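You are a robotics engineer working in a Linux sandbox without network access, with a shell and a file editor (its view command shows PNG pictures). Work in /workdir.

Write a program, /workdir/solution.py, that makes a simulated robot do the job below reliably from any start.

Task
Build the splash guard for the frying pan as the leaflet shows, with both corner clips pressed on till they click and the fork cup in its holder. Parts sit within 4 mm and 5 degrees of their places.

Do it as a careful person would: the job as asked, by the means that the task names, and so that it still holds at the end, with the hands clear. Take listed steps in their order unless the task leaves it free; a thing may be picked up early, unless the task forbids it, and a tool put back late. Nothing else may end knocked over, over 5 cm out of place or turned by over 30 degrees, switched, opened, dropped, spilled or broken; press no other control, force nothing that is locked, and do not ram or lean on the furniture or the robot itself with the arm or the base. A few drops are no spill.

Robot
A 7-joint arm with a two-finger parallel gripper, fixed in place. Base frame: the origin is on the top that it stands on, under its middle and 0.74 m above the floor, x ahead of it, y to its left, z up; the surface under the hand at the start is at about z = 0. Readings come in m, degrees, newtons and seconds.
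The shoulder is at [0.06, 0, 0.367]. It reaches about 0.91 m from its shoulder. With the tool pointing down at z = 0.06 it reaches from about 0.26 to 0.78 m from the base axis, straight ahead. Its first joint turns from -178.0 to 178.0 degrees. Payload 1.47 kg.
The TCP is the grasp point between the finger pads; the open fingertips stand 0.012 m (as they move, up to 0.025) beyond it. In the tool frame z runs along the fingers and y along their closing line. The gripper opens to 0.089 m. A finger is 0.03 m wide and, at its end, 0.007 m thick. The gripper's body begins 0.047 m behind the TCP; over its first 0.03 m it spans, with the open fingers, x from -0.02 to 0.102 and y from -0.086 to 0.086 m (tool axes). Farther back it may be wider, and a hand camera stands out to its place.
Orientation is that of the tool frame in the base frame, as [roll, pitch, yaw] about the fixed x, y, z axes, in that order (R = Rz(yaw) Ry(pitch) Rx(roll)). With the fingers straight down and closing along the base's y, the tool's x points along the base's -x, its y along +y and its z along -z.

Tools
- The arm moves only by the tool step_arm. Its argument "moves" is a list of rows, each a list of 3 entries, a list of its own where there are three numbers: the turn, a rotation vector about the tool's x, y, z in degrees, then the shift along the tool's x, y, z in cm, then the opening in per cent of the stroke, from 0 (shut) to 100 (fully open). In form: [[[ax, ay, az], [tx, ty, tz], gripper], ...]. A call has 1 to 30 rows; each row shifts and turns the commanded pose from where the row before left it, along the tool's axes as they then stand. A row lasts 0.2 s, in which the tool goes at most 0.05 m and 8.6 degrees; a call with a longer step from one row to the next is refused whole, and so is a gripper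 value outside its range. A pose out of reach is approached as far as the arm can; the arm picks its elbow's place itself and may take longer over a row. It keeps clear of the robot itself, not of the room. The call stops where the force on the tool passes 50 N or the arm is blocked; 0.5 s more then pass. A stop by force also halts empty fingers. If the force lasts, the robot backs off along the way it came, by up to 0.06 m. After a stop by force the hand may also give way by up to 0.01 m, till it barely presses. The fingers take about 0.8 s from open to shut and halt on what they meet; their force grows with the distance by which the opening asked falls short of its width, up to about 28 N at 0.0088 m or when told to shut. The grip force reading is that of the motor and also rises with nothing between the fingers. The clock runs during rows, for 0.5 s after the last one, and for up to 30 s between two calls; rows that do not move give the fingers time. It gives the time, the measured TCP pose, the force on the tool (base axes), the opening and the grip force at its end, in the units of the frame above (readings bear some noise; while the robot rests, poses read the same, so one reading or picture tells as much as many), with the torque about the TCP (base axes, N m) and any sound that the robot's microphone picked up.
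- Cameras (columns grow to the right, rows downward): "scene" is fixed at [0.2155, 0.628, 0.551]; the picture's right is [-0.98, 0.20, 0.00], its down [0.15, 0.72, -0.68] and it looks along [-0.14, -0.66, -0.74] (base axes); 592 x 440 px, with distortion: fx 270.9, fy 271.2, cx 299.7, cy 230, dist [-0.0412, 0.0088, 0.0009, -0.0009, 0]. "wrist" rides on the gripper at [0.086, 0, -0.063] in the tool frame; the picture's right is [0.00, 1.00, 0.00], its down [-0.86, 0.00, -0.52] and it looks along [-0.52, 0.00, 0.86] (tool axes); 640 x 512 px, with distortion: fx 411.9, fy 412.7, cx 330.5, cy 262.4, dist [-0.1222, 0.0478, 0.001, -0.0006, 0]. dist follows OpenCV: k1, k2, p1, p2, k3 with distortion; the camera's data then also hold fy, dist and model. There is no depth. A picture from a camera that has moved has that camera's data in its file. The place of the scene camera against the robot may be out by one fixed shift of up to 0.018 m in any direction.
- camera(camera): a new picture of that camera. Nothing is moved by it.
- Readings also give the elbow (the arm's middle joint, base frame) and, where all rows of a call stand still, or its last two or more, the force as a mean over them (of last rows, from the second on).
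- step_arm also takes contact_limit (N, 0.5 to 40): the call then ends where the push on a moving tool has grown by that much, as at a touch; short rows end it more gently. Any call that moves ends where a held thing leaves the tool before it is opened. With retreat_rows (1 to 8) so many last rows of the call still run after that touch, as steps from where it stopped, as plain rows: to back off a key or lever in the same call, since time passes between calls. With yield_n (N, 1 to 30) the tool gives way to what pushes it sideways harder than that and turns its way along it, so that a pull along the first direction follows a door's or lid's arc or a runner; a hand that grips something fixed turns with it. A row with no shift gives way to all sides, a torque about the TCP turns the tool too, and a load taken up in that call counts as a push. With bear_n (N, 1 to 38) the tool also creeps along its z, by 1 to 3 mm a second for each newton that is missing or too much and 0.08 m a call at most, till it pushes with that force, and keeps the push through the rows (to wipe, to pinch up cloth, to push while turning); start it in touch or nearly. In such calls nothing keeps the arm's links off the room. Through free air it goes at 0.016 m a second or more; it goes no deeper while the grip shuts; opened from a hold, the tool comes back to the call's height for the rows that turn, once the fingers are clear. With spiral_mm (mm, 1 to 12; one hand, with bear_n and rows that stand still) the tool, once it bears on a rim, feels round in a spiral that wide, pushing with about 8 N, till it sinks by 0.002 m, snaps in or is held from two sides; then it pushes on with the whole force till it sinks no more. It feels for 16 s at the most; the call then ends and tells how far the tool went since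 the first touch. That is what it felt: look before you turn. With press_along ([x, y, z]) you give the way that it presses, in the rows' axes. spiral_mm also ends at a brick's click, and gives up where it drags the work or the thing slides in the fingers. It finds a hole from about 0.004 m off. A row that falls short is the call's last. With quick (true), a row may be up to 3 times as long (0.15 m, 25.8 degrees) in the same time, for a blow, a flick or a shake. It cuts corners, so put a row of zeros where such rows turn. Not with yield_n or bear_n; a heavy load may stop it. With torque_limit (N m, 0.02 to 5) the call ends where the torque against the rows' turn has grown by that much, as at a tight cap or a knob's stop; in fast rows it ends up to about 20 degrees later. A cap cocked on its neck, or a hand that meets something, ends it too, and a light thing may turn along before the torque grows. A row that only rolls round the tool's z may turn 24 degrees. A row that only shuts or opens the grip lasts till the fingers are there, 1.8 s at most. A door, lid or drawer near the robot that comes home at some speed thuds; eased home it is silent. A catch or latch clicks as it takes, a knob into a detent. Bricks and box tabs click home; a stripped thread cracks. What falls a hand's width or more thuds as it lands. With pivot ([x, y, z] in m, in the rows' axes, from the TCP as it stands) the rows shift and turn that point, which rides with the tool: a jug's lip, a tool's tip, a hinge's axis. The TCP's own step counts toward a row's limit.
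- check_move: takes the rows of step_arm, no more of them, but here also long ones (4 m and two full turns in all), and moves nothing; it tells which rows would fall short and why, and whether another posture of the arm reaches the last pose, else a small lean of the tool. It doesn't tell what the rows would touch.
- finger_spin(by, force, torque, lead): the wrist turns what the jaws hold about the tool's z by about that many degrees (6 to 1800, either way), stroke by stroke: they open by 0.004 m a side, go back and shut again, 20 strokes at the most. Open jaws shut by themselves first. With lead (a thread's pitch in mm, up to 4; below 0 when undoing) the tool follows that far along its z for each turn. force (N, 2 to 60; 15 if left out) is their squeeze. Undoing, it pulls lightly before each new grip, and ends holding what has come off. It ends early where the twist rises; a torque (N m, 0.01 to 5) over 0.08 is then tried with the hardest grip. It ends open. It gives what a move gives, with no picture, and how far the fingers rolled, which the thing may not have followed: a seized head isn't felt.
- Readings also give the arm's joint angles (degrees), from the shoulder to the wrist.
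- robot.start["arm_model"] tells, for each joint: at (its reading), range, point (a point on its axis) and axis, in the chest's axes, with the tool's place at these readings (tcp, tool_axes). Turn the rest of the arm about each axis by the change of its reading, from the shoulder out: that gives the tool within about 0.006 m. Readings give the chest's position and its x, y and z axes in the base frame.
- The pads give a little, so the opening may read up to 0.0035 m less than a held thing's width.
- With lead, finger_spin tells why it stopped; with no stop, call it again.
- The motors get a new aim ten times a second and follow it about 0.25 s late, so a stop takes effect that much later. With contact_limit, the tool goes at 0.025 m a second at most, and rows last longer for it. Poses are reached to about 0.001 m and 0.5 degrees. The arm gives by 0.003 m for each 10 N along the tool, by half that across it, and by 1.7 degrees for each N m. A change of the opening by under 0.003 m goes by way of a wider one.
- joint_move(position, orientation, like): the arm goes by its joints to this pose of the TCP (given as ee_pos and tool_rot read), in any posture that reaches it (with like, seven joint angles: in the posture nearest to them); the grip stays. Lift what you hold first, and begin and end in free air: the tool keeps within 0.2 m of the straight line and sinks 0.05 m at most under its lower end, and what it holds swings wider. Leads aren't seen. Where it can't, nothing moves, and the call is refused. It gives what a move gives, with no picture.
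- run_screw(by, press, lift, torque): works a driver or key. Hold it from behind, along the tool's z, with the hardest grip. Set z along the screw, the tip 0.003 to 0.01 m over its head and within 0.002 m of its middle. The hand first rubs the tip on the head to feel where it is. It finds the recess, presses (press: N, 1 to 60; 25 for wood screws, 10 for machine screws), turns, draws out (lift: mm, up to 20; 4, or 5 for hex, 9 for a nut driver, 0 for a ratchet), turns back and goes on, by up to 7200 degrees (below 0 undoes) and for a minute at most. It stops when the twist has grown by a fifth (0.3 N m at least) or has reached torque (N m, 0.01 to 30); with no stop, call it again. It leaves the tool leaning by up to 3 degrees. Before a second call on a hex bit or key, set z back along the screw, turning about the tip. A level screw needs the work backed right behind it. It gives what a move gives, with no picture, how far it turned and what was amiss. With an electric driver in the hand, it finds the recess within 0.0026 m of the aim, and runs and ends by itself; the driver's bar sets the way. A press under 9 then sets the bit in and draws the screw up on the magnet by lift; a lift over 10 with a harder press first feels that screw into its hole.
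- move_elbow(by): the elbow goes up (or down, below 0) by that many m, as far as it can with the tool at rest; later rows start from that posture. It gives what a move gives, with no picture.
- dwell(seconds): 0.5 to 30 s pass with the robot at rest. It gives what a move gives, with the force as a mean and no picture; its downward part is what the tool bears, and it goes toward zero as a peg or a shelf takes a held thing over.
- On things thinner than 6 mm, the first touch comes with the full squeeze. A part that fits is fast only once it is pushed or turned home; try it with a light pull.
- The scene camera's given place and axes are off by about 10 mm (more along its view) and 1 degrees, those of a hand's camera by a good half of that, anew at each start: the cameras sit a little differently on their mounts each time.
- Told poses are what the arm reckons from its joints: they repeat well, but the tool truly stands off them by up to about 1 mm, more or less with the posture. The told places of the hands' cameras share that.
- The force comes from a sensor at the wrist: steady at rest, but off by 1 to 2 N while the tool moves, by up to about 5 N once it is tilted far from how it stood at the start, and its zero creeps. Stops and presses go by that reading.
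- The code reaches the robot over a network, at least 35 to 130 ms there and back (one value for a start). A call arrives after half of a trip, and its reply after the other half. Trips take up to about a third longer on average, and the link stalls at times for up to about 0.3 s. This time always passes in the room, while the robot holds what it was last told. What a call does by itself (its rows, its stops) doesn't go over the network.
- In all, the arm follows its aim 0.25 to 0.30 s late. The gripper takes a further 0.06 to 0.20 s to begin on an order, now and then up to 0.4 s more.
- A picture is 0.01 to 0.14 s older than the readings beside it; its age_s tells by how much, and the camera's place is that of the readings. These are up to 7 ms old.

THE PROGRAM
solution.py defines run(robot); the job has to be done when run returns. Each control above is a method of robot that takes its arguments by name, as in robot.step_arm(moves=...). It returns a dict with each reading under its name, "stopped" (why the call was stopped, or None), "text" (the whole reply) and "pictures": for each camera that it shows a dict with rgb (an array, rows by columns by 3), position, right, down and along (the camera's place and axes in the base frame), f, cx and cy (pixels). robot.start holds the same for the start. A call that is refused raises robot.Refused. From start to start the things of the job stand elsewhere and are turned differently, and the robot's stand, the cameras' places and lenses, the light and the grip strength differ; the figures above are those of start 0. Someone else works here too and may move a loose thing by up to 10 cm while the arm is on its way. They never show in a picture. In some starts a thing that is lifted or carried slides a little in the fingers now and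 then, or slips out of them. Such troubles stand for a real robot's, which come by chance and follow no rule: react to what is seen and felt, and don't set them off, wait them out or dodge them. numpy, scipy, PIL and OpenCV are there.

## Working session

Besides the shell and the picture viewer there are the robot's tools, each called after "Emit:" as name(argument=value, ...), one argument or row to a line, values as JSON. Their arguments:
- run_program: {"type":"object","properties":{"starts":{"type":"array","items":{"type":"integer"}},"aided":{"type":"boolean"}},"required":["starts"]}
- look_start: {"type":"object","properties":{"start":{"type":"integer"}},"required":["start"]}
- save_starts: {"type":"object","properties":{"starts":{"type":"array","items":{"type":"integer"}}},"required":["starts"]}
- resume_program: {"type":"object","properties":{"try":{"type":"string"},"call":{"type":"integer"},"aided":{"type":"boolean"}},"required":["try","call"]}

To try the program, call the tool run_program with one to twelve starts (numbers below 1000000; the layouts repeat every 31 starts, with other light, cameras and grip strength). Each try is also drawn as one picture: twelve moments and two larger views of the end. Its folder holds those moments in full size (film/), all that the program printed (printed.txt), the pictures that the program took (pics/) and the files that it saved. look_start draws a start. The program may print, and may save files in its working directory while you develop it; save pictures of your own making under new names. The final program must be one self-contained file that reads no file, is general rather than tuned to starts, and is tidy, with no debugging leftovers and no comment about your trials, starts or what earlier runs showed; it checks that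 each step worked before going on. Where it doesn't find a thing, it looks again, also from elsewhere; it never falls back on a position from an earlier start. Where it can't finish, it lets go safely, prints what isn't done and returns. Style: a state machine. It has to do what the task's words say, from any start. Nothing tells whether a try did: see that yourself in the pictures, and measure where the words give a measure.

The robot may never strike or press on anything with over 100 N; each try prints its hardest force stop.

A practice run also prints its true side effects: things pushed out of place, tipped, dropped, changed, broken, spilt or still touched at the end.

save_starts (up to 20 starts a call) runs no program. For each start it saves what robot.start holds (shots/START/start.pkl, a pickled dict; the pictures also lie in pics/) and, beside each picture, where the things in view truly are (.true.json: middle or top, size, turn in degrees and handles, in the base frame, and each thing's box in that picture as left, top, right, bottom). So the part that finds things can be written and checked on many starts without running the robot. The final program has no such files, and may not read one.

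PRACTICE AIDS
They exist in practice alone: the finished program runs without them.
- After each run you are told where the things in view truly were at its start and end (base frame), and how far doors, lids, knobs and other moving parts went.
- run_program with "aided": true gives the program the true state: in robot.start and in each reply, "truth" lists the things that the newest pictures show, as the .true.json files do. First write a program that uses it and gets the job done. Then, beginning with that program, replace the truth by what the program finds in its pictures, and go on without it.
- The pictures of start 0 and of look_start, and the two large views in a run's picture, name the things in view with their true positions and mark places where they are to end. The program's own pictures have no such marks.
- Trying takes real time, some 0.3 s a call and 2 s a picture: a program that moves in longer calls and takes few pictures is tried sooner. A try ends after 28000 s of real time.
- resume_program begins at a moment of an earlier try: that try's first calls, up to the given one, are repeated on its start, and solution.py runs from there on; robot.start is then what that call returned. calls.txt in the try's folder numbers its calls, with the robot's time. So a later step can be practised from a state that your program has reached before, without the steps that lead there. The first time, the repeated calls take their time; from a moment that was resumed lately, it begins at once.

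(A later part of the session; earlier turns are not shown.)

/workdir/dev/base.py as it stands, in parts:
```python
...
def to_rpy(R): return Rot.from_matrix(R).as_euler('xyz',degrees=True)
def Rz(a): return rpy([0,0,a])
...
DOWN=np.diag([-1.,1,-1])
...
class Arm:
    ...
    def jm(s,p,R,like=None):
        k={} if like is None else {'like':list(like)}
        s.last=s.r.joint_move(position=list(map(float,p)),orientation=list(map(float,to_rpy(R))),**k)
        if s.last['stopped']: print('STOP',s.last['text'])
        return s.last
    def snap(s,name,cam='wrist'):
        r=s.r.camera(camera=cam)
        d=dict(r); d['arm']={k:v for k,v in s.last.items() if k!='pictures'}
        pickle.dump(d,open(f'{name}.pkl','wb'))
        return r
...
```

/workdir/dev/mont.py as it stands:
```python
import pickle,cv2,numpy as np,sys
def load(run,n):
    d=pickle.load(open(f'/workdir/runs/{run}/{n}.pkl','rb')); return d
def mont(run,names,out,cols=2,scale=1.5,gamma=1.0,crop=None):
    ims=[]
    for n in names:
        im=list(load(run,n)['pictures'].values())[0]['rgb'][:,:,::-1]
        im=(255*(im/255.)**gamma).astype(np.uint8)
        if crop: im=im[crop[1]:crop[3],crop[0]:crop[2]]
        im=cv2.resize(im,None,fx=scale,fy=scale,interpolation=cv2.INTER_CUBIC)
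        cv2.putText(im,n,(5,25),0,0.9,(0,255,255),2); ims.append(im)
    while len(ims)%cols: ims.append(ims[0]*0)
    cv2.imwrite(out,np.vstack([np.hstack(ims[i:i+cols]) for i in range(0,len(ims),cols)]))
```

```bash
cd /workdir; cat > dev/e3.py <<'E'
def run(robot):
    np.set_printoptions(precision=2,suppress=True,linewidth=200)
    a=Arm(robot)
    def rep(tag,r,pic=False):
        s=f"{tag} t={r['clock']} {r['ee_pos']} {r['tool_rot']} F{r['ft_force']} w{r['gripper_width']}"
        if pic:
            w=robot.camera(camera='wrist')['pictures']['wrist']
            Rc=np.array([w['right'],w['down'],w['along']]).T
            M=np.array([[0,1,0],[-0.8563,0,-0.5165],[-0.5165,0,0.8563]]).T
            Rt=Rc@M.T
            s+=f" cam-> {(w['position']-Rt@[0.086,0,-0.0635])*1000} {to_rpy(Rt)}"
        print(s)
    Z=[[0,0,0],[0,0,0],100]
    rep('start',robot.start,True)
    for i in range(2): rep('zero',robot.step_arm(moves=[Z]),True)
    rep('x4',robot.step_arm(moves=[[[0,0,0],[-4,0,0],100]]*2),True)
    rep('dwell',robot.dwell(seconds=0.5),True)
    rep('dwell',robot.dwell(seconds=1),False)
    rep('zero',robot.step_arm(moves=[Z]),True)
    for i in range(4): rep('.3mm',robot.step_arm(moves=[[[0,0,0],[0,0.03,0],100]]))
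    rep('y',robot.step_arm(moves=[[[0,0,0],[0,-4,0],100]]*2+[Z,Z]),True)
    rep('zero',robot.step_arm(moves=[Z]),False)
    rep('rot',robot.step_arm(moves=[[[0,0,7.5],[0,0,0],100]]*12+[Z,Z]),True)
    rep('zero',robot.step_arm(moves=[Z]),False)
    r=a.jm([0.35,0.25,0.3],Rz(180)@DOWN,like=[40,0,0,130,0,50,40]); rep('jm',r,True); print(r['joint angles'])
    rep('zero',robot.step_arm(moves=[Z]),False)
    r=robot.check_move(moves=[[[0,0,0],[60,0,0],100]]); print(r)
    r=robot.check_move(moves=[[[0,0,0],[-25,0,20],100]]); print(r['text'])
    rep('zero',robot.step_arm(moves=[Z]),False)
    rep('half',robot.step_arm(moves=[[[0,0,0],[0,0,0],50]]),False); a.snap('g50')
    rep('half',robot.step_arm(moves=[[[0,0,0],[0,0,0],0]]),False); a.snap('g0'); a.snap('s0','scene')
E
cat dev/base.py dev/e3.py > solution.py
```

```text
(no output)
```

Emit:
run_program(
  starts=[1],
)

```text
start 1: the program ran to its end; ended at 24 s after 33 calls; force stops 0; side effects: none; picture: runs/006_start1/film.png
truly, at the start (base frame, m): splash guard foot middle [0.357, 0.285, 0.033], turned 84.0 degrees; wide guard panel middle [0.367, -0.083, 0.083], turned 0.0 degrees; guard wing middle [0.367, -0.028, 0.083], turned 180.0 degrees; guard wing middle [0.367, 0.027, 0.083], turned 180.0 degrees; fork cup middle [0.293, 0.537, 0.051], turned -56.0 degrees; corner clip middle [0.521, 0.616, 0.012], turned 144.0 degrees; corner clip middle [0.415, 0.597, 0.02], turned 97.0 degrees; teal clip board middle [0.36, 0.565, 0.004], turned 90.0 degrees; splash guard leaflet middle [0.0, 0.539, 0.133], turned 103.0 degrees
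truly, at the end (base frame, m): splash guard foot middle [0.357, 0.285, 0.033], turned 84.0 degrees; wide guard panel middle [0.367, -0.083, 0.083], turned 0.0 degrees; guard wing middle [0.367, -0.028, 0.083], turned 180.0 degrees; guard wing middle [0.367, 0.027, 0.083], turned 180.0 degrees; fork cup middle [0.293, 0.537, 0.051], turned -56.0 degrees; corner clip middle [0.521, 0.616, 0.012], turned 144.0 degrees; corner clip middle [0.415, 0.597, 0.02], turned 97.0 degrees; slotted panel board middle [0.367, -0.03, 0.019], turned 90.0 degrees; teal clip board middle [0.36, 0.565, 0.004], turned 90.0 degrees
4.8  334.82 312.9 ] [-179.94    0.    179.93]
zero t=1.8 [0.3138, 0.3348, 0.313] [180.0, 0.0, 179.9] F[0.1, 0.0, -0.1] w0.0887 cam-> [314.8  334.82 312.9 ] [-179.94    0.    179.93]
x4 t=2.9 [0.394, 0.3351, 0.3135] [180.0, -0.1, 179.9] F[0.1, 0.4, 0.1] w0.0887 cam-> [395.31 335.21 313.59] [-179.9    -0.08  179.88]
dwell t=4.1 [0.3937, 0.3351, 0.3134] [180.0, 0.0, 179.9] F[-0.1, 0.1, 0.0] w0.0887 cam-> [394.83 335.17 313.44] [-179.94    0.03  179.89]
dwell t=5.7 [0.3938, 0.3351, 0.3134] [180.0, 0.0, 179.9] F[-0.2, -0.1, -0.2] w0.0887
zero t=6.5 [0.3938, 0.3351, 0.3134] [180.0, 0.0, 179.9] F[-0.2, 0.0, 0.0] w0.0887 cam-> [394.83 335.17 313.43] [-179.94    0.03  179.89]
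.3mm t=7.5 [0.3938, 0.3351, 0.3134] [180.0, 0.0, 179.9] F[-0.1, 0.0, 0.1] w0.0887
.3mm t=8.3 [0.3938, 0.3351, 0.3134] [180.0, 0.0, 179.9] F[0.0, 0.1, 0.1] w0.0887
.3mm t=9.1 [0.3938, 0.3351, 0.3134] [180.0, 0.0, 179.9] F[0.0, 0.0, 0.0] w0.0887
.3mm t=9.9 [0.3939, 0.3362, 0.3132] [180.0, 0.0, 179.9] F[0.0, 0.0, 0.0] w0.0887
y t=11.3 [0.3931, 0.2561, 0.3128] [180.0, 0.0, 179.9] F[0.0, 0.1, 0.0] w0.0887 cam-> [394.28 256.08 312.77] [-179.93   -0.02  179.91]
zero t=12.2 [0.3932, 0.2562, 0.3129] [180.0, 0.0, 179.9] F[0.0, 0.0, 0.0] w0.0887
rot t=15.6 [0.3936, 0.256, 0.313] [-179.9, 0.1, 90.0] F[0.1, 0.1, -0.1] w0.0887 cam-> [394.69 256.14 313.03] [-179.85    0.15   89.97]
zero t=16.4 [0.3936, 0.2561, 0.313] [-179.9, 0.1, 90.0] F[-0.1, 0.1, -0.3] w0.0887
jm t=19.1 [0.3494, 0.2499, 0.2996] [-180.0, -0.1, 0.1] F[-0.1, 0.1, -0.2] w0.0887 cam-> [350.9  249.91 299.68] [179.99  -0.01   0.12]
[36.2, -15.0, 4.4, 137.2, 1.3, 57.7, 39.6]
zero t=20.0 [0.3495, 0.2499, 0.2996] [-180.0, -0.1, 0.2] F[0.1, 0.0, -0.1] w0.0887
{'stopped': None, 'text': 'would fall short: row 1 (row 1: the arm is stretched; short by 0.237 m and 0.0 degrees; no clear posture reaches the last pose from here)', 'would fall short': 'row 1 (row 1: the arm is stretched; short by 0.237 m and 0.0 degrees; no clear posture reaches the last pose from here)', 'pictures': {}}
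would fall short: row 1 (row 1: the arm would meet the robot's body; short by 0.027 m and 0.0 degrees; no clear posture reaches the last pose from here; it does with the tool turned by [-30.0, 0.0, 0.0] degrees about the base axes)
zero t=21.0 [0.3495, 0.2499, 0.2996] [-180.0, -0.1, 0.2] F[0.1, 0.1, -0.1] w0.0887
half t=22.4 [0.3495, 0.2499, 0.2996] [-180.0, -0.1, 0.2] F[-0.1, 0.1, -0.1] w0.0439
half t=23.9 [0.3495, 0.2499, 0.2995] [-180.0, -0.1, 0.2] F[0.0, 0.1, -0.1] w0.0
```

```bash
cd /workdir; cat > dev/geo.py <<'E'
import numpy as np,cv2,pickle
from scipy.spatial import ConvexHull
from scipy.spatial.transform import Rotation as Rot
from scipy.optimize import least_squares
from base import *
class View:
    def __init__(s,pic):
        s.rgb=pic['rgb']; s.K=(pic['f'],pic['fy'],pic['cx'],pic['cy']); s.dist=np.array(pic['dist'])
        s.R0=Rot.from_matrix(np.array([pic['right'],pic['down'],pic['along']]).T).as_matrix(); s.p0=np.array(pic['position'])
        g=cv2.GaussianBlur(s.rgb.astype(np.float32).mean(2),(0,0),0.6)
        s.grey=np.log(g+15)
        s.set(np.zeros(6))
        m=np.full(g.shape,255,np.uint8)
        if g.shape[0]==512:
            cv2.fillPoly(m,[np.array([[120,332],[160,332],[188,415],[155,512],[0,512],[0,475],[30,470]]),np.array([[492,334],[535,334],[612,478],[640,480],[640,512],[497,512],[467,418]])],0)
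        s.mask=m
    def set(s,m):
        s.R=s.R0@Rot.from_rotvec(m[3:]).as_matrix(); s.p=s.p0+s.R0@m[:3]
    def project(s,P):
        q=(P-s.p)@s.R
        z=np.maximum(q[...,2],1e-3)
        x=q[...,0]/z;y=q[...,1]/z;r2=np.minimum(x*x+y*y,2.5)
        k1,k2,p1,p2,k3=s.dist;f=1+k1*r2+k2*r2*r2
        return np.stack([s.K[0]*(x*f+2*p1*x*y+p2*(r2+2*x*x))+s.K[2],s.K[1]*(y*f+p1*(r2+2*y*y)+2*p2*x*y)+s.K[3]],-1)
def box(x0,x1,y0,y1,z0,z1): return np.array([[x,y,z] for x in (x0,x1) for y in (y0,y1) for z in (z0,z1)],float)
def topo(V):
    h=ConvexHull(V); E=[]
    for i,(sim,nb) in enumerate(zip(h.simplices,h.neighbors)):
        for k in range(3):
            j=nb[k]
            if j>i and h.equations[i,:3]@h.equations[j,:3]<0.999:
                E.append((sim[(k+1)%3],sim[(k+2)%3],h.equations[i,:3],h.equations[j,:3]))
    return E,np.unique(h.equations.round(7),axis=0)
def hidden(P,eye,planes,eps=3e-4):
    out=np.zeros(len(P),bool); D=eye-P
    for pl in planes:
        num=-(P@pl[:,:3].T+pl[:,3]+eps); den=D@pl[:,:3].T
        den=np.where(np.abs(den)<1e-12,1e-12,den); t=num/den
        lo=np.where(den<0,t,0).max(1); hi=np.where(den>0,t,1).min(1)
        out|=hi>np.maximum(lo,0)
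    return out
def search(v,uv,n,rad,thr=0.02):
    s=np.arange(-rad-1,rad+1.01,0.5); t=np.stack([-n[:,1],n[:,0]],1)
    prof=0
    for k in (-1.5,0,1.5):
        q=(uv[:,None]+s[None,:,None]*n[:,None]+k*t[:,None]).astype(np.float32)
        prof=prof+cv2.remap(v.grey,q[...,0],q[...,1],cv2.INTER_CUBIC,borderMode=cv2.BORDER_REPLICATE)/3
    g=np.abs(prof[:,2:]-prof[:,:-2]); s=s[1:-1]
    c=g[:,1:-1]; pk=(c>=g[:,:-2])&(c>g[:,2:])&(c>thr)
    sc=np.where(pk,np.sqrt(np.minimum(c,0.2))*np.exp(-0.5*(s[1:-1]/(0.6*rad))**2),0)
    i=sc.argmax(1); r=np.arange(len(i)); ok=sc[r,i]>0
    a,b,c=g[r,i],g[r,i+1],g[r,i+2]
    return s[i+1]+0.5*0.5*(a-c)/np.minimum(a-2*b+c,-1e-9),ok,b
def draw(v,uv,col=(0,255,0),scale=2,im=None,gamma=0.6):
    if im is None:
        im=cv2.resize((255*(v.rgb[:,:,::-1]/255.)**gamma).astype(np.uint8),None,fx=scale,fy=scale,interpolation=cv2.INTER_CUBIC)
    for q in np.round((uv+0.5)*scale-0.5).astype(int):
        if 0<=q[0]<im.shape[1] and 0<=q[1]<im.shape[0]: cv2.circle(im,(int(q[0]),int(q[1])),1 if scale>2 else 0,col,-1)
    return im
E
cat > dev/fitfoot.py <<'E'
import sys; sys.path.insert(0,'/workdir/dev')
from geo import *; from mont import load
np.set_printoptions(precision=2,suppress=True,linewidth=200)
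G=dict(bl=153.5,bw=14,bh=10,ay=136.5,aw=14,ax=198,ah=9.8,jy=86,jl=13,jg=1.9,jo=5.5,jt=4.8,jc=56,jh=66,j1=37,j2=159,
 si=146,so=151,st=150.5,sc=32,sh=40,sw=6,ti=192,rx=139,ry=179,ro=28.5,ri=25.5,rh=30)
def pieces(g):
    g={k:v/1000 for k,v in g.items()}; globals().update({'_'+k:v for k,v in g.items()})
    out=[box(-_bw,_bw,-_bl,_bl,0,_bh)]
    jaw=np.array([[a,b,z] for a,z in ((_jg,_bh),(_jo,_bh),(_jo,_jh),(_jt,_jh),(_jg,_jc)) for b in (-_jl,_jl)])
    stop=np.array([[a-_si,b,z] for a,z in ((_si,_bh),(_so,_bh),(_so,_sh),(_st,_sh),(_si,_sc)) for b in (-_sw,_sw)])
    for s in (-1,1):
        out.append(box(_bw,_ax,s*_ay-_aw,s*_ay+_aw,0,_ah))
        for k in (-1,1):
            out.append(jaw*[k,1,1]+[0,s*_jy,0])
            for x in (_j1,_j2): out.append(jaw[:,[1,0,2]]*[1,k,1]+[x,s*_ay,0])
        out.append((stop[:,[1,0,2]]+[0,_si,0])*[1,s,1])
        out.append(stop+[_ti,s*_ay,0])
    return out
def circles(g):
    a=np.linspace(0,2*np.pi,60,endpoint=False); c=np.stack([np.cos(a),np.sin(a),0*a],1); t=np.stack([-np.sin(a),np.cos(a),0*a],1)
    o=np.array([g['rx'],g['ry'],g['rh']])/1000
    return np.vstack([o+c*g['ro']/1000,o+c*g['ri']/1000]),np.vstack([t,t])
def layout(g):
    ps=pieces(g); off=np.cumsum([0]+[len(p) for p in ps]); I=[];N=[];PL=[]
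    for p,o in zip(ps,off):
        E,pl=topo(p); PL.append(pl)
        for a,b,n1,n2 in E:
            L=np.linalg.norm(p[a]-p[b])
            if L<0.006: continue
            m=int(L/0.003)
            for t in (np.arange(m)+.5)/m: I.append((a+o,b+o,t)); N.append((n1,n2))
    a=np.linspace(0,2*np.pi,24,endpoint=False)
    PL.append(topo(np.array([[g['rx']+g['ro']*np.cos(x),g['ry']+g['ro']*np.sin(x),z] for x in a for z in (0,g['rh']-.3)])/1000)[1])
    return np.array(I),np.array(N),PL
def points(g,I):
    V=np.vstack(pieces(g)); a=V[I[:,0].astype(int)];b=V[I[:,1].astype(int)]
    c,t=circles(g); T=(b-a)/np.linalg.norm(b-a,axis=1)[:,None]
    return np.vstack([a+(b-a)*I[:,2:],c]),np.vstack([T,t])
if __name__=='__main__':
    names=['f%d'%i for i in range(12)]+['u0','p0','p1','p2','p3','p4']
    views=[View(load('005_start1',n)['pictures']['wrist']) for n in names]
    keys=list(G); nv=len(views)
    o=np.array([.357,.285,0])+Rz(-6)@[-.092,-.027,0]
    x=np.r_[o*1000,-6,np.zeros(6),[G[k] for k in keys],np.zeros(6*nv)]; x0=x.copy()
    def setup(x):
        g=dict(zip(keys,x[10:10+len(keys)])); d=x[10+len(keys):].reshape(nv,6)
        for v,e in zip(views,d): v.set((x[4:10]+e)*np.r_[[.001]*3,[np.pi/180]*3])
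        return g,Rz(x[3]),x[:3]/1000
    for it,rad in enumerate([16,14,12,10,8,6,5,4,4,3,3,2.5,2,2,2]):
        g,R,o=setup(x); I,N,PL=layout(g); P,T=points(g,I); obs=[]
        for v in views:
            eye=(v.p-o)@R; vis=~hidden(P,eye,PL)&(P[:,2]>0.002)
            uv=v.project(P@R.T+o); t=v.project((P+T*1e-3)@R.T+o)-uv; l=np.linalg.norm(t,axis=1)
            vis&=(uv>5).all(1)&(uv<[634,506]).all(1)&(l>0.3)
            idx=np.where(vis)[0]; idx=idx[v.mask[uv[idx,1].astype(int),uv[idx,0].astype(int)]>0]
            n=np.stack([-t[idx,1],t[idx,0]],1)/l[idx,None]
            d,ok,st=search(v,uv[idx],n,rad); obs.append((idx[ok],(uv[idx]+d[:,None]*n)[ok],n[ok],idx))
        sig=np.r_[50,50,2,5,[5]*3,[.6]*3,[1e-3 if it<3 else 2.0]*len(keys),([.3]*3+[.06]*3)*nv]
        def res(x):
            g,R,o=setup(x); P=points(g,I)[0]@R.T+o
            return np.concatenate([((v.project(P[i])-q)*n).sum(1) for v,(i,q,n,_) in zip(views,obs)])
        r=res(x); J=np.stack([(res(x+1e-3*e)-r)/1e-3 for e in np.eye(len(x))],1); dx=np.zeros(len(x))
        for k in range(6):
            w=1/(1+((r+J@dx)/(rad/4))**2)/9
            dx=np.linalg.solve(J.T@(J*w[:,None])+np.diag(sig**-2.),-J.T@(w*r)-(x-x0)/sig**2)
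        x=x+dx; print(it,len(r),np.median(np.abs(r+J@dx)).round(2),x[:10])
    g,R,o=setup(x); print({k:round(float(v),2) for k,v in g.items()})
    print(x[10+len(keys):].reshape(nv,6)[:,:3].std(0))
    P=points(g,I)[0]@R.T+o
    ims=[draw(v,v.project(P[ob[3]])) for v,ob in zip(views,obs)]
    cv2.imwrite('/workdir/pics/o.png',np.vstack([np.hstack([ims[2][:800,250:1050],ims[9][200:1000,330:1130]]),np.hstack([ims[11][200:1000,0:800],ims[8][:800,250:1050]])]))
    pickle.dump(x,open('/workdir/dev/ff.pkl','wb'))
E
time python3 dev/fitfoot.py
```

```text
0 13397 2.08 [262.9  266.89   1.24  -6.1   -1.23   0.76  -4.96  -0.27   0.46  -0.11]
1 13355 1.5 [262.89 266.79   2.46  -6.26  -0.37   1.9   -7.42  -0.2    0.39  -0.22]
2 13470 1.31 [262.89 266.74   3.44  -6.34   0.27   2.58  -8.4   -0.14   0.31  -0.29]
3 13331 0.82 [263.38 266.69   3.15  -6.45  -0.19   2.37  -5.31  -0.05   0.39  -0.29]
4 13060 0.6 [263.35 266.75   3.11  -6.48  -0.27   2.39  -5.03  -0.03   0.42  -0.3 ]
5 13116 0.5 [263.31 266.75   3.13  -6.49  -0.28   2.45  -4.95  -0.01   0.42  -0.3 ]
6 12967 0.45 [263.31 266.76   3.15  -6.48  -0.24   2.48  -4.97  -0.01   0.42  -0.31]
7 12984 0.42 [263.3  266.77   3.14  -6.48  -0.16   2.46  -4.96  -0.02   0.41  -0.32]
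8 12644 0.4 [263.28 266.8    3.12  -6.48  -0.13   2.5   -4.93  -0.01   0.4   -0.32]
9 12611 0.38 [263.29 266.83   3.1   -6.48  -0.12   2.53  -4.9   -0.01   0.41  -0.33]
10 12579 0.38 [263.29 266.84   3.1   -6.48  -0.12   2.53  -4.88  -0.01   0.41  -0.33]
11 12541 0.37 [263.29 266.85   3.09  -6.47  -0.12   2.52  -4.87  -0.01   0.4   -0.33]
12 12425 0.37 [263.29 266.86   3.07  -6.48  -0.12   2.51  -4.86  -0.01   0.4   -0.33]
13 12417 0.37 [263.29 266.85   3.07  -6.48  -0.12   2.51  -4.87  -0.01   0.4   -0.33]
14 12417 0.37 [263.3  266.86   3.08  -6.48  -0.13   2.51  -4.87  -0.01   0.4   -0.33]
{'bl': 152.72, 'bw': 13.36, 'bh': 12.43, 'ay': 135.17, 'aw': 13.23, 'ax': 198.31, 'ah': 11.63, 'jy': 87.1, 'jl': 11.81, 'jg': 1.87, 'jo': 6.0, 'jt': 4.74, 'jc': 56.77, 'jh': 63.01, 'j1': 40.17, 'j2': 155.22, 'si': 146.43, 'so': 151.8, 'st': 150.75, 'sc': 32.58, 'sh': 41.61, 'sw': 5.92, 'ti': 191.47, 'rx': 135.38, 'ry': 179.12, 'ro': 26.23, 'ri': 26.21, 'rh': 28.85}
[0.25 0.16 0.07]
real	0m8.357s
user	0m10.694s
sys	0m0.252s
```

View /workdir/pics/o.png

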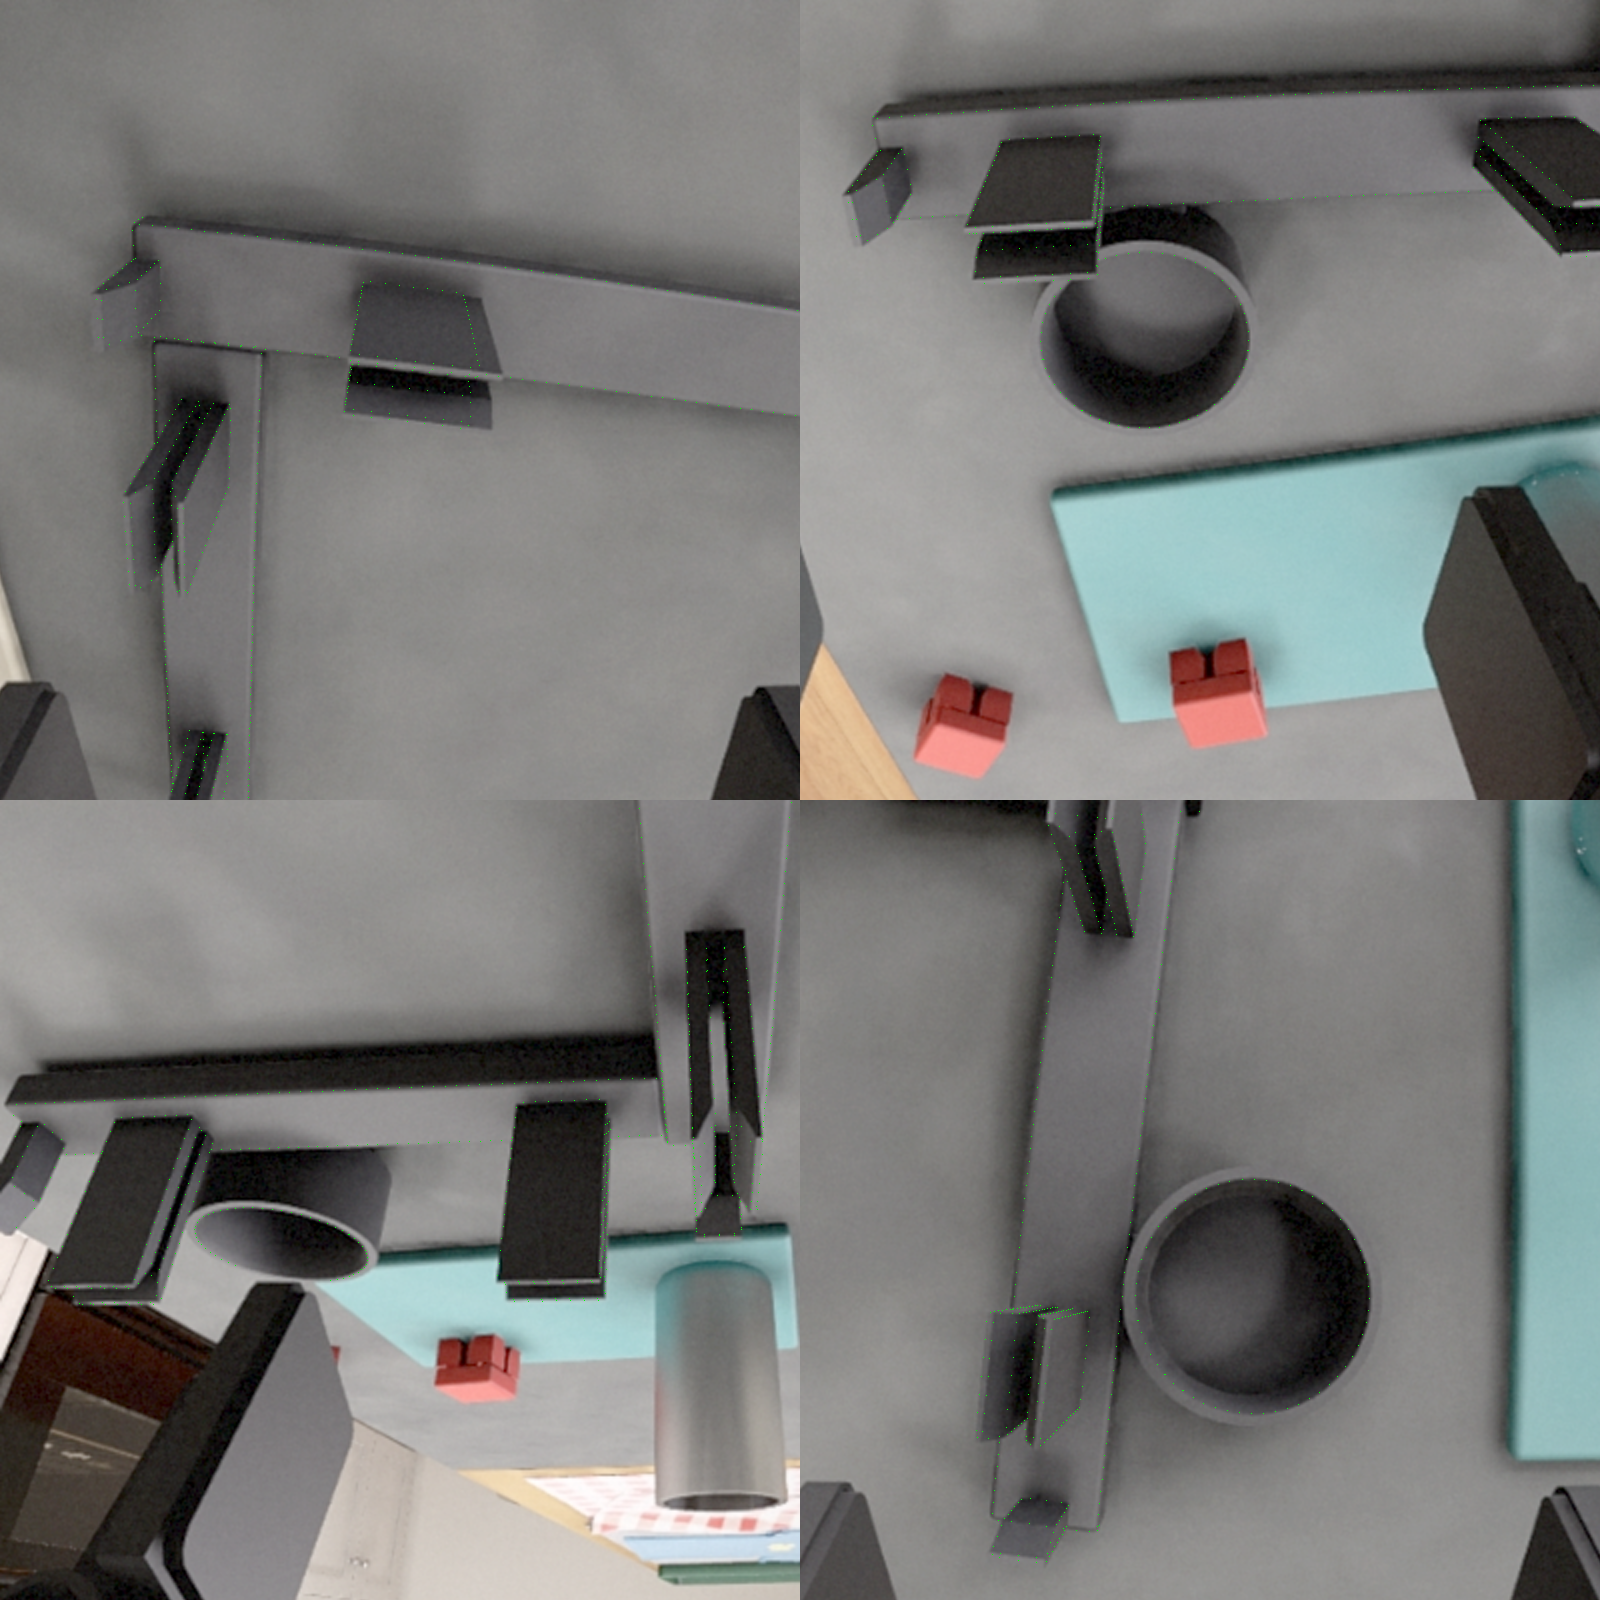

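```bash
cd /workdir; python3 - <<'E'
s=open('dev/fitfoot.py').read()
import re
s=s.replace(s[s.index('G=dict'):s.index('def pieces')],'''G=dict(bl=153,bw=13.5,bh=15.5,ay=135,aw=13.3,ax=198.3,ah=14.7,jy=85,jlw=14,jl=12,jg=1.9,jo=6,jt=4.8,jc=59,jh=66,j1=40,j2=155,
 si=146.4,so=151.8,st=150.8,sc=35.6,sh=44.6,sw=6,ti=191.5,rx=135.4,ry=179,ro=29,ri=26,rh=32)
''')
s=s.replace("jaw*[k,1,1]+","jaw*[k,_jlw/_jl,1]+").replace("[16,14,12,10,8,6,5,4,4,3,3,2.5,2,2,2]","[4,4,4,4,3,3,3,2.5,2,2,2]")
s=s.replace("x0=x.copy()","x0=x.copy(); x[:10]=[263.3,266.86,0,-6.48,-0.13,2.51,-4.87,-0.01,0.4,-0.33]").replace("sig=np.r_[50,50,2,","sig=np.r_[50,50,.01,")
s=s.replace("ims[2][:800,250:1050],ims[9][200:1000,330:1130]]),np.hstack([ims[11][200:1000,0:800],ims[8][:800,250:1050]","ims[2][200:600,300:1100],ims[9][200:600,330:1130]]),np.hstack([ims[11][400:800,0:800],ims[8][330:730,250:1050]")
open('dev/fitfoot.py','w').write(s)
E
python3 dev/fitfoot.py | tail -3
```

```text
10 12707 0.37 [263.3  266.82   0.    -6.47  -0.01   2.56  -4.92  -0.     0.38  -0.34]
{'bl': 152.59, 'bw': 13.35, 'bh': 15.69, 'ay': 135.18, 'aw': 13.24, 'ax': 198.23, 'ah': 14.79, 'jy': 85.08, 'jlw': 13.87, 'jl': 11.8, 'jg': 1.88, 'jo': 5.95, 'jt': 4.98, 'jc': 59.98, 'jh': 65.46, 'j1': 40.15, 'j2': 155.19, 'si': 146.4, 'so': 151.79, 'st': 150.43, 'sc': 35.77, 'sh': 45.42, 'sw': 5.91, 'ti': 191.44, 'rx': 135.36, 'ry': 179.16, 'ro': 29.18, 'ri': 26.23, 'rh': 31.78}
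[0.25 0.16 0.08]
```

```bash
cd /workdir; cat >> dev/base.py <<'E'
class Arm2(Arm):
    def __init__(s,robot):
        super().__init__(robot); s.cp=s.p; s.cR=s.R
    def go(s,p=None,R=None,g=None,v=0.03,w=6,settle=1,**k):
        R=s.cR if R is None else R; p=s.cp if p is None else np.array(p,float)
        if g is not None: s.g=g
        rows=s.rows(p,R,v=v,w=w,p0=s.cp,R0=s.cR)+[[[0,0,0],[0,0,0],s.g]]*settle
        s.cp,s.cR=p,R
        while rows:
            s.last=s.r.step_arm(moves=rows[:30],**k); rows=rows[30:]
            if s.last['stopped']: s.cp,s.cR=s.p,s.R;break
        return s.last
    def jm(s,p,R,like=None):
        r=super().jm(p,R,like); s.cp,s.cR=np.array(p,float),R; return r
    def say(s,tag):
        r=s.last
        extra={k:v for k,v in r.items() if k not in('text','clock','ee_pos','tool_rot','ft_force','moment','gripper_width','grasp_force','joint angles','elbow','chest position','chest axes','truth','pictures',"joints allow a turn about the tool's z of") and v}
        print(tag,r['clock'],r['ee_pos'],r['tool_rot'],'F',r['ft_force'],'M',r['moment'],'w',r['gripper_width'],r['grasp_force'],extra)
E
cat > dev/e4.py <<'E'
def run(robot):
    a=Arm2(robot)
    def jm(p,yaw):
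        az=np.degrees(np.arctan2(p[1],p[0]-.06)); rho=(yaw-az)%360
        a.jm(p,Rz(yaw)@DOWN,like=[az,0,0,120,0,50,180-rho])
    fo=np.array([.26225,.2668,0]); fy=-6.47
    F=lambda x,y,z: fo+Rz(fy)@[x,y,z]
    for name,p,yaw,q,qyaw in (('wide',[.366,-.083-.002],180,F(0,0,0),fy+270),('w1',[.366+0,.027-.002],180,F(.0965,.135,0),fy+180),('w2',[.366,-.028-.002],180,F(.0965,-.135,0),fy+180)):
        jm([*p,.33],yaw); a.go([*p,.2],g=35); a.snap(name+'_pre'); a.go([*p,.145],contact_limit=5); a.say('down')
        a.go(g=0); a.say('grip'); a.go([*p,.20],v=.01); a.say('lift'); a.go([*p,.33]); a.say('up'); a.snap(name+'_up')
        jm([*q[:2],.33],qyaw); a.go(q+[0,0,.215]); a.say('over'); a.snap(name+'_over'); a.snap(name+'_s','scene')
        a.go(q+[0,0,.18],contact_limit=6); a.say('in'); a.go(q+[0,0,.148],contact_limit=6); a.say('seat')
        a.go(g=30); a.say('open'); a.go(q+[0,0,.33]); a.snap(name+'_done')
    p=[.414,.597]
    jm([*p,.25],187); a.go([*p,.12],g=60); a.snap('c_pre'); a.go([*p,.047]); a.say('cdown'); a.go(g=0); a.say('grip'); a.snap('c_grip'); a.go([*p,.25]); a.snap('c_up')
    q=F(0,.135,0); jm([*q[:2],.25],fy+180); a.go(q+[0,0,.215]); a.say('over'); a.snap('c_over')
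    a.go(q+[0,0,.185],contact_limit=4); a.say('touch'); a.snap('c_touch')
    for i in range(8):
        a.go(a.cp-[0,0,.002],settle=2); a.say('press')
        if a.last['ft_force'][2]>25: break
    a.snap('c_press'); a.go(g=60); a.say('open'); a.go(q+[0,0,.26]); a.snap('c_done')
E
cat dev/base.py dev/e4.py > solution.py
```

```text
(no output)
```

Emit:
run_program(
  starts=[1],
  aided=true,
)

```text
start 1: the program ran to its end; ended at 102 s after 76 calls; force stops 0; side effects: none; picture: runs/007_start1/film.png
truly, at the start (base frame, m): splash guard foot middle [0.357, 0.285, 0.033], turned 84.0 degrees; wide guard panel middle [0.367, -0.083, 0.083], turned 0.0 degrees; guard wing middle [0.367, -0.028, 0.083], turned 180.0 degrees; guard wing middle [0.367, 0.027, 0.083], turned 180.0 degrees; fork cup middle [0.293, 0.537, 0.051], turned -56.0 degrees; corner clip middle [0.521, 0.616, 0.012], turned 144.0 degrees; corner clip middle [0.415, 0.597, 0.02], turned 97.0 degrees; teal clip board middle [0.36, 0.565, 0.004], turned 90.0 degrees; splash guard leaflet middle [0.0, 0.539, 0.133], turned 103.0 degrees
truly, at the end (base frame, m): splash guard foot middle [0.357, 0.285, 0.033], turned 84.0 degrees; wide guard panel middle [0.263, 0.268, 0.091], turned 84.0 degrees; guard wing middle [0.344, 0.122, 0.091], turned 174.0 degrees; guard wing middle [0.374, 0.391, 0.091], turned 174.0 degrees; fork cup middle [0.293, 0.537, 0.051], turned -56.0 degrees; corner clip middle [0.521, 0.616, 0.012], turned 144.0 degrees; corner clip middle [0.278, 0.403, 0.164], turned 83.0 degrees; teal clip board middle [0.36, 0.565, 0.004], turned 90.0 degrees; splash guard leaflet middle [0.0, 0.539, 0.133], turned 103.0 degrees
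 row's line, as far along as the tool got", 'stopped in row 3': "the force on the tool changed by as much as was asked; the commanded pose now lies on the row's line, as far along as the tool got"}
open 70.8 [0.3431, 0.1222, 0.1528] [-179.9, 0.0, -6.5] F [-0.1, 0.0, 0.0] M [-0.01, -0.02, 0.01] w 0.0269 0.2 {'mean force': [-0.15, -0.04, 0.06]}
cdown 78.9 [0.4138, 0.5971, 0.047] [-180.0, 0.1, 7.1] F [0.0, -0.1, -0.2] M [0.01, -0.01, 0.0] w 0.0527 0.0 {}
grip 80.3 [0.4138, 0.5973, 0.0473] [-180.0, 0.1, 7.1] F [0.1, 0.2, 0.0] M [-0.01, 0.01, 0.01] w 0.0299 27.7 {'mean force': [0.13, 0.11, -0.02]}
over 86.2 [0.2775, 0.4013, 0.2149] [180.0, 0.1, -6.7] F [0.1, 0.0, -0.2] M [-0.01, 0.01, 0.01] w 0.0299 27.5 {}
touch 88.3 [0.2771, 0.4006, 0.1913] [179.9, 0.1, -6.7] F [0.1, -0.6, -0.4] M [-0.02, 0.04, 0.0] w 0.0299 27.9 {'stopped': "stopped in row 2: the force on the tool changed by as much as was asked; the commanded pose now lies on the row's line, as far along as the tool got", 'heard': 'snap', 'stopped in row 2': "the force on the tool changed by as much as was asked; the commanded pose now lies on the row's line, as far along as the tool got"}
press 89.6 [0.2773, 0.401, 0.1913] [180.0, 0.1, -6.7] F [0.0, -0.3, 2.4] M [-0.08, 0.04, 0.0] w 0.0299 28.1 {'mean force': [-0.12, -0.75, 2.21]}
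press 90.8 [0.2776, 0.4011, 0.1911] [179.9, 0.1, -6.7] F [-0.8, -2.1, 6.3] M [-0.15, 0.08, 0.01] w 0.0299 27.3 {'mean force': [-0.63, -2.15, 6.37]}
press 92.0 [0.278, 0.4019, 0.1911] [179.8, 0.2, -6.7] F [-1.4, -3.1, 10.0] M [-0.27, 0.19, -0.04] w 0.0299 27.9 {'mean force': [-1.44, -3.12, 10.11]}
press 93.2 [0.2783, 0.4022, 0.1911] [179.8, 0.2, -6.8] F [-1.9, -3.5, 13.3] M [-0.31, 0.25, -0.06] w 0.0299 27.7 {'mean force': [-2.0, -3.53, 13.53]}
press 94.4 [0.2785, 0.4033, 0.1908] [-180.0, 0.2, -6.8] F [-2.4, -3.2, 16.5] M [-0.3, 0.25, -0.06] w 0.0299 27.8 {'mean force': [-2.07, -3.32, 16.39]}
press 95.6 [0.2786, 0.4034, 0.1907] [-179.9, 0.2, -6.8] F [-2.6, -3.4, 19.7] M [-0.32, 0.3, -0.08] w 0.0299 28.3 {'mean force': [-2.73, -3.44, 19.71]}
press 96.8 [0.2786, 0.4038, 0.1911] [-179.9, 0.1, -6.8] F [-2.0, -4.2, 22.9] M [-0.43, 0.29, -0.05] w 0.0299 27.9 {'mean force': [-2.15, -4.24, 22.97]}
press 98.1 [0.2792, 0.4044, 0.1907] [-180.0, 0.1, -6.8] F [-3.8, -5.5, 27.2] M [-0.54, 0.33, -0.07] w 0.0299 27.9 {'mean force': [-3.87, -5.7, 27.26]}
open 100.2 [0.2787, 0.4038, 0.191] [-179.9, 0.1, -6.7] F [0.3, -0.2, -0.2] M [0.02, 0.04, 0.01] w 0.0527 0.1 {'mean force': [0.18, -0.26, 0.02]}
```

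```bash
cd /workdir; cut -c1-190 runs/007_start1/printed.txt | head -23; python3 -c "
import sys; sys.path.insert(0,'dev')
from mont import *
mont('007_start1',['wide_pre','wide_up','wide_over','w1_pre','w1_over','w2_done','c_grip','c_over','c_done'],'pics/m0.png',cols=3,scale=1,gamma=0.7)
"
```

```text
down 7.9 [0.3659, -0.0851, 0.145] [179.9, 0.0, 0.1] F [-0.2, 0.1, 0.0] M [-0.01, -0.03, 0.0] w 0.0313 0.0 {}
grip 9.5 [0.3659, -0.0851, 0.145] [179.9, 0.0, 0.0] F [-0.1, 0.0, 0.0] M [-0.03, -0.04, -0.04] w 0.0027 25.4 {'mean force': [0.02, 0.02, 0.0]}
lift 11.5 [0.3656, -0.0849, 0.2008] [179.9, 0.0, 0.1] F [0.0, 0.2, -1.4] M [-0.04, -0.01, 0.0] w 0.0027 24.8 {}
up 13.3 [0.3655, -0.0854, 0.3298] [179.9, 0.0, 0.1] F [0.0, -0.1, -1.4] M [0.01, 0.0, -0.01] w 0.0027 25.3 {}
over 17.3 [0.2622, 0.2669, 0.2148] [-179.9, 0.1, 83.5] F [0.1, -0.2, -1.1] M [0.03, 0.01, 0.01] w 0.0027 25.6 {}
in 19.7 [0.2623, 0.2664, 0.1792] [-179.8, 0.2, 83.5] F [0.1, 0.0, -1.3] M [-0.01, 0.0, 0.01] w 0.0027 25.2 {}
seat 21.8 [0.2632, 0.2672, 0.1534] [-179.8, 0.0, 83.5] F [-0.1, -0.4, 0.5] M [0.01, 0.02, 0.03] w 0.0027 25.4 {'stopped': "stopped in row 3: the force on the tool changed by as much as was a
open 23.3 [0.2632, 0.2672, 0.1533] [-179.8, 0.0, 83.5] F [0.0, 0.0, 0.1] M [-0.01, 0.0, 0.01] w 0.0269 0.1 {'mean force': [-0.01, 0.04, 0.03]}
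down 32.0 [0.366, 0.025, 0.1447] [180.0, 0.0, -0.2] F [0.0, -0.1, -0.2] M [0.01, 0.0, 0.01] w 0.0309 0.0 {}
grip 33.4 [0.366, 0.025, 0.1447] [179.9, 0.0, -0.2] F [-0.1, -0.2, 0.0] M [-0.05, -0.02, 0.01] w 0.0027 25.2 {'mean force': [0.01, -0.13, -0.02]}
lift 35.6 [0.3661, 0.0247, 0.2002] [180.0, 0.0, -0.2] F [0.1, 0.1, -1.0] M [-0.02, 0.0, 0.0] w 0.0027 24.6 {}
up 37.4 [0.3654, 0.0248, 0.3301] [180.0, 0.0, -0.2] F [0.0, 0.0, -0.9] M [0.01, -0.01, 0.01] w 0.0027 24.9 {}
over 41.2 [0.3732, 0.39, 0.2152] [179.9, 0.0, -6.2] F [0.1, 0.0, -0.8] M [-0.01, 0.01, 0.01] w 0.0027 24.8 {}
in 43.6 [0.3733, 0.3903, 0.18] [179.9, 0.0, -6.3] F [-0.1, 0.2, -0.9] M [0.04, -0.02, 0.0] w 0.0027 24.9 {}
seat 45.6 [0.3737, 0.3908, 0.1529] [179.9, 0.0, -6.2] F [-0.1, -0.1, 0.5] M [-0.03, 0.02, 0.0] w 0.0027 25.0 {'stopped': "stopped in row 3: the force on the tool changed by as much as was as
open 47.1 [0.3737, 0.3908, 0.1528] [179.9, 0.0, -6.2] F [0.0, 0.0, 0.0] M [0.0, -0.01, 0.01] w 0.0269 0.1 {'mean force': [-0.03, 0.02, 0.04]}
down 56.1 [0.3655, -0.03, 0.145] [-179.9, -0.1, -0.1] F [0.0, 0.0, -0.1] M [-0.01, 0.0, 0.01] w 0.0309 0.0 {}
grip 57.7 [0.3655, -0.0301, 0.145] [180.0, -0.1, -0.1] F [0.2, -0.3, -0.1] M [-0.04, 0.02, 0.01] w 0.0027 24.8 {'mean force': [0.05, -0.11, -0.09]}
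lift 59.8 [0.3656, -0.0301, 0.1999] [-179.9, -0.1, -0.1] F [0.0, -0.1, -1.0] M [0.01, -0.01, 0.0] w 0.0027 24.9 {}
up 61.5 [0.3659, -0.0296, 0.3305] [-179.9, -0.1, -0.1] F [0.1, -0.1, -1.0] M [0.01, 0.01, 0.0] w 0.0027 25.2 {}
over 64.9 [0.343, 0.1213, 0.2151] [-179.9, 0.1, -6.5] F [0.1, 0.0, -0.9] M [0.0, 0.0, 0.01] w 0.0027 24.9 {}
in 67.3 [0.3431, 0.1219, 0.1799] [-179.9, 0.1, -6.5] F [0.0, -0.2, -1.0] M [0.03, -0.02, 0.01] w 0.0027 24.6 {}
seat 69.4 [0.3431, 0.1222, 0.1528] [-179.9, 0.0, -6.5] F [-0.4, 0.0, 0.4] M [0.0, -0.07, 0.0] w 0.0027 25.0 {'stopped': "stopped in row 3: the force on the tool changed by as much as was ask
```

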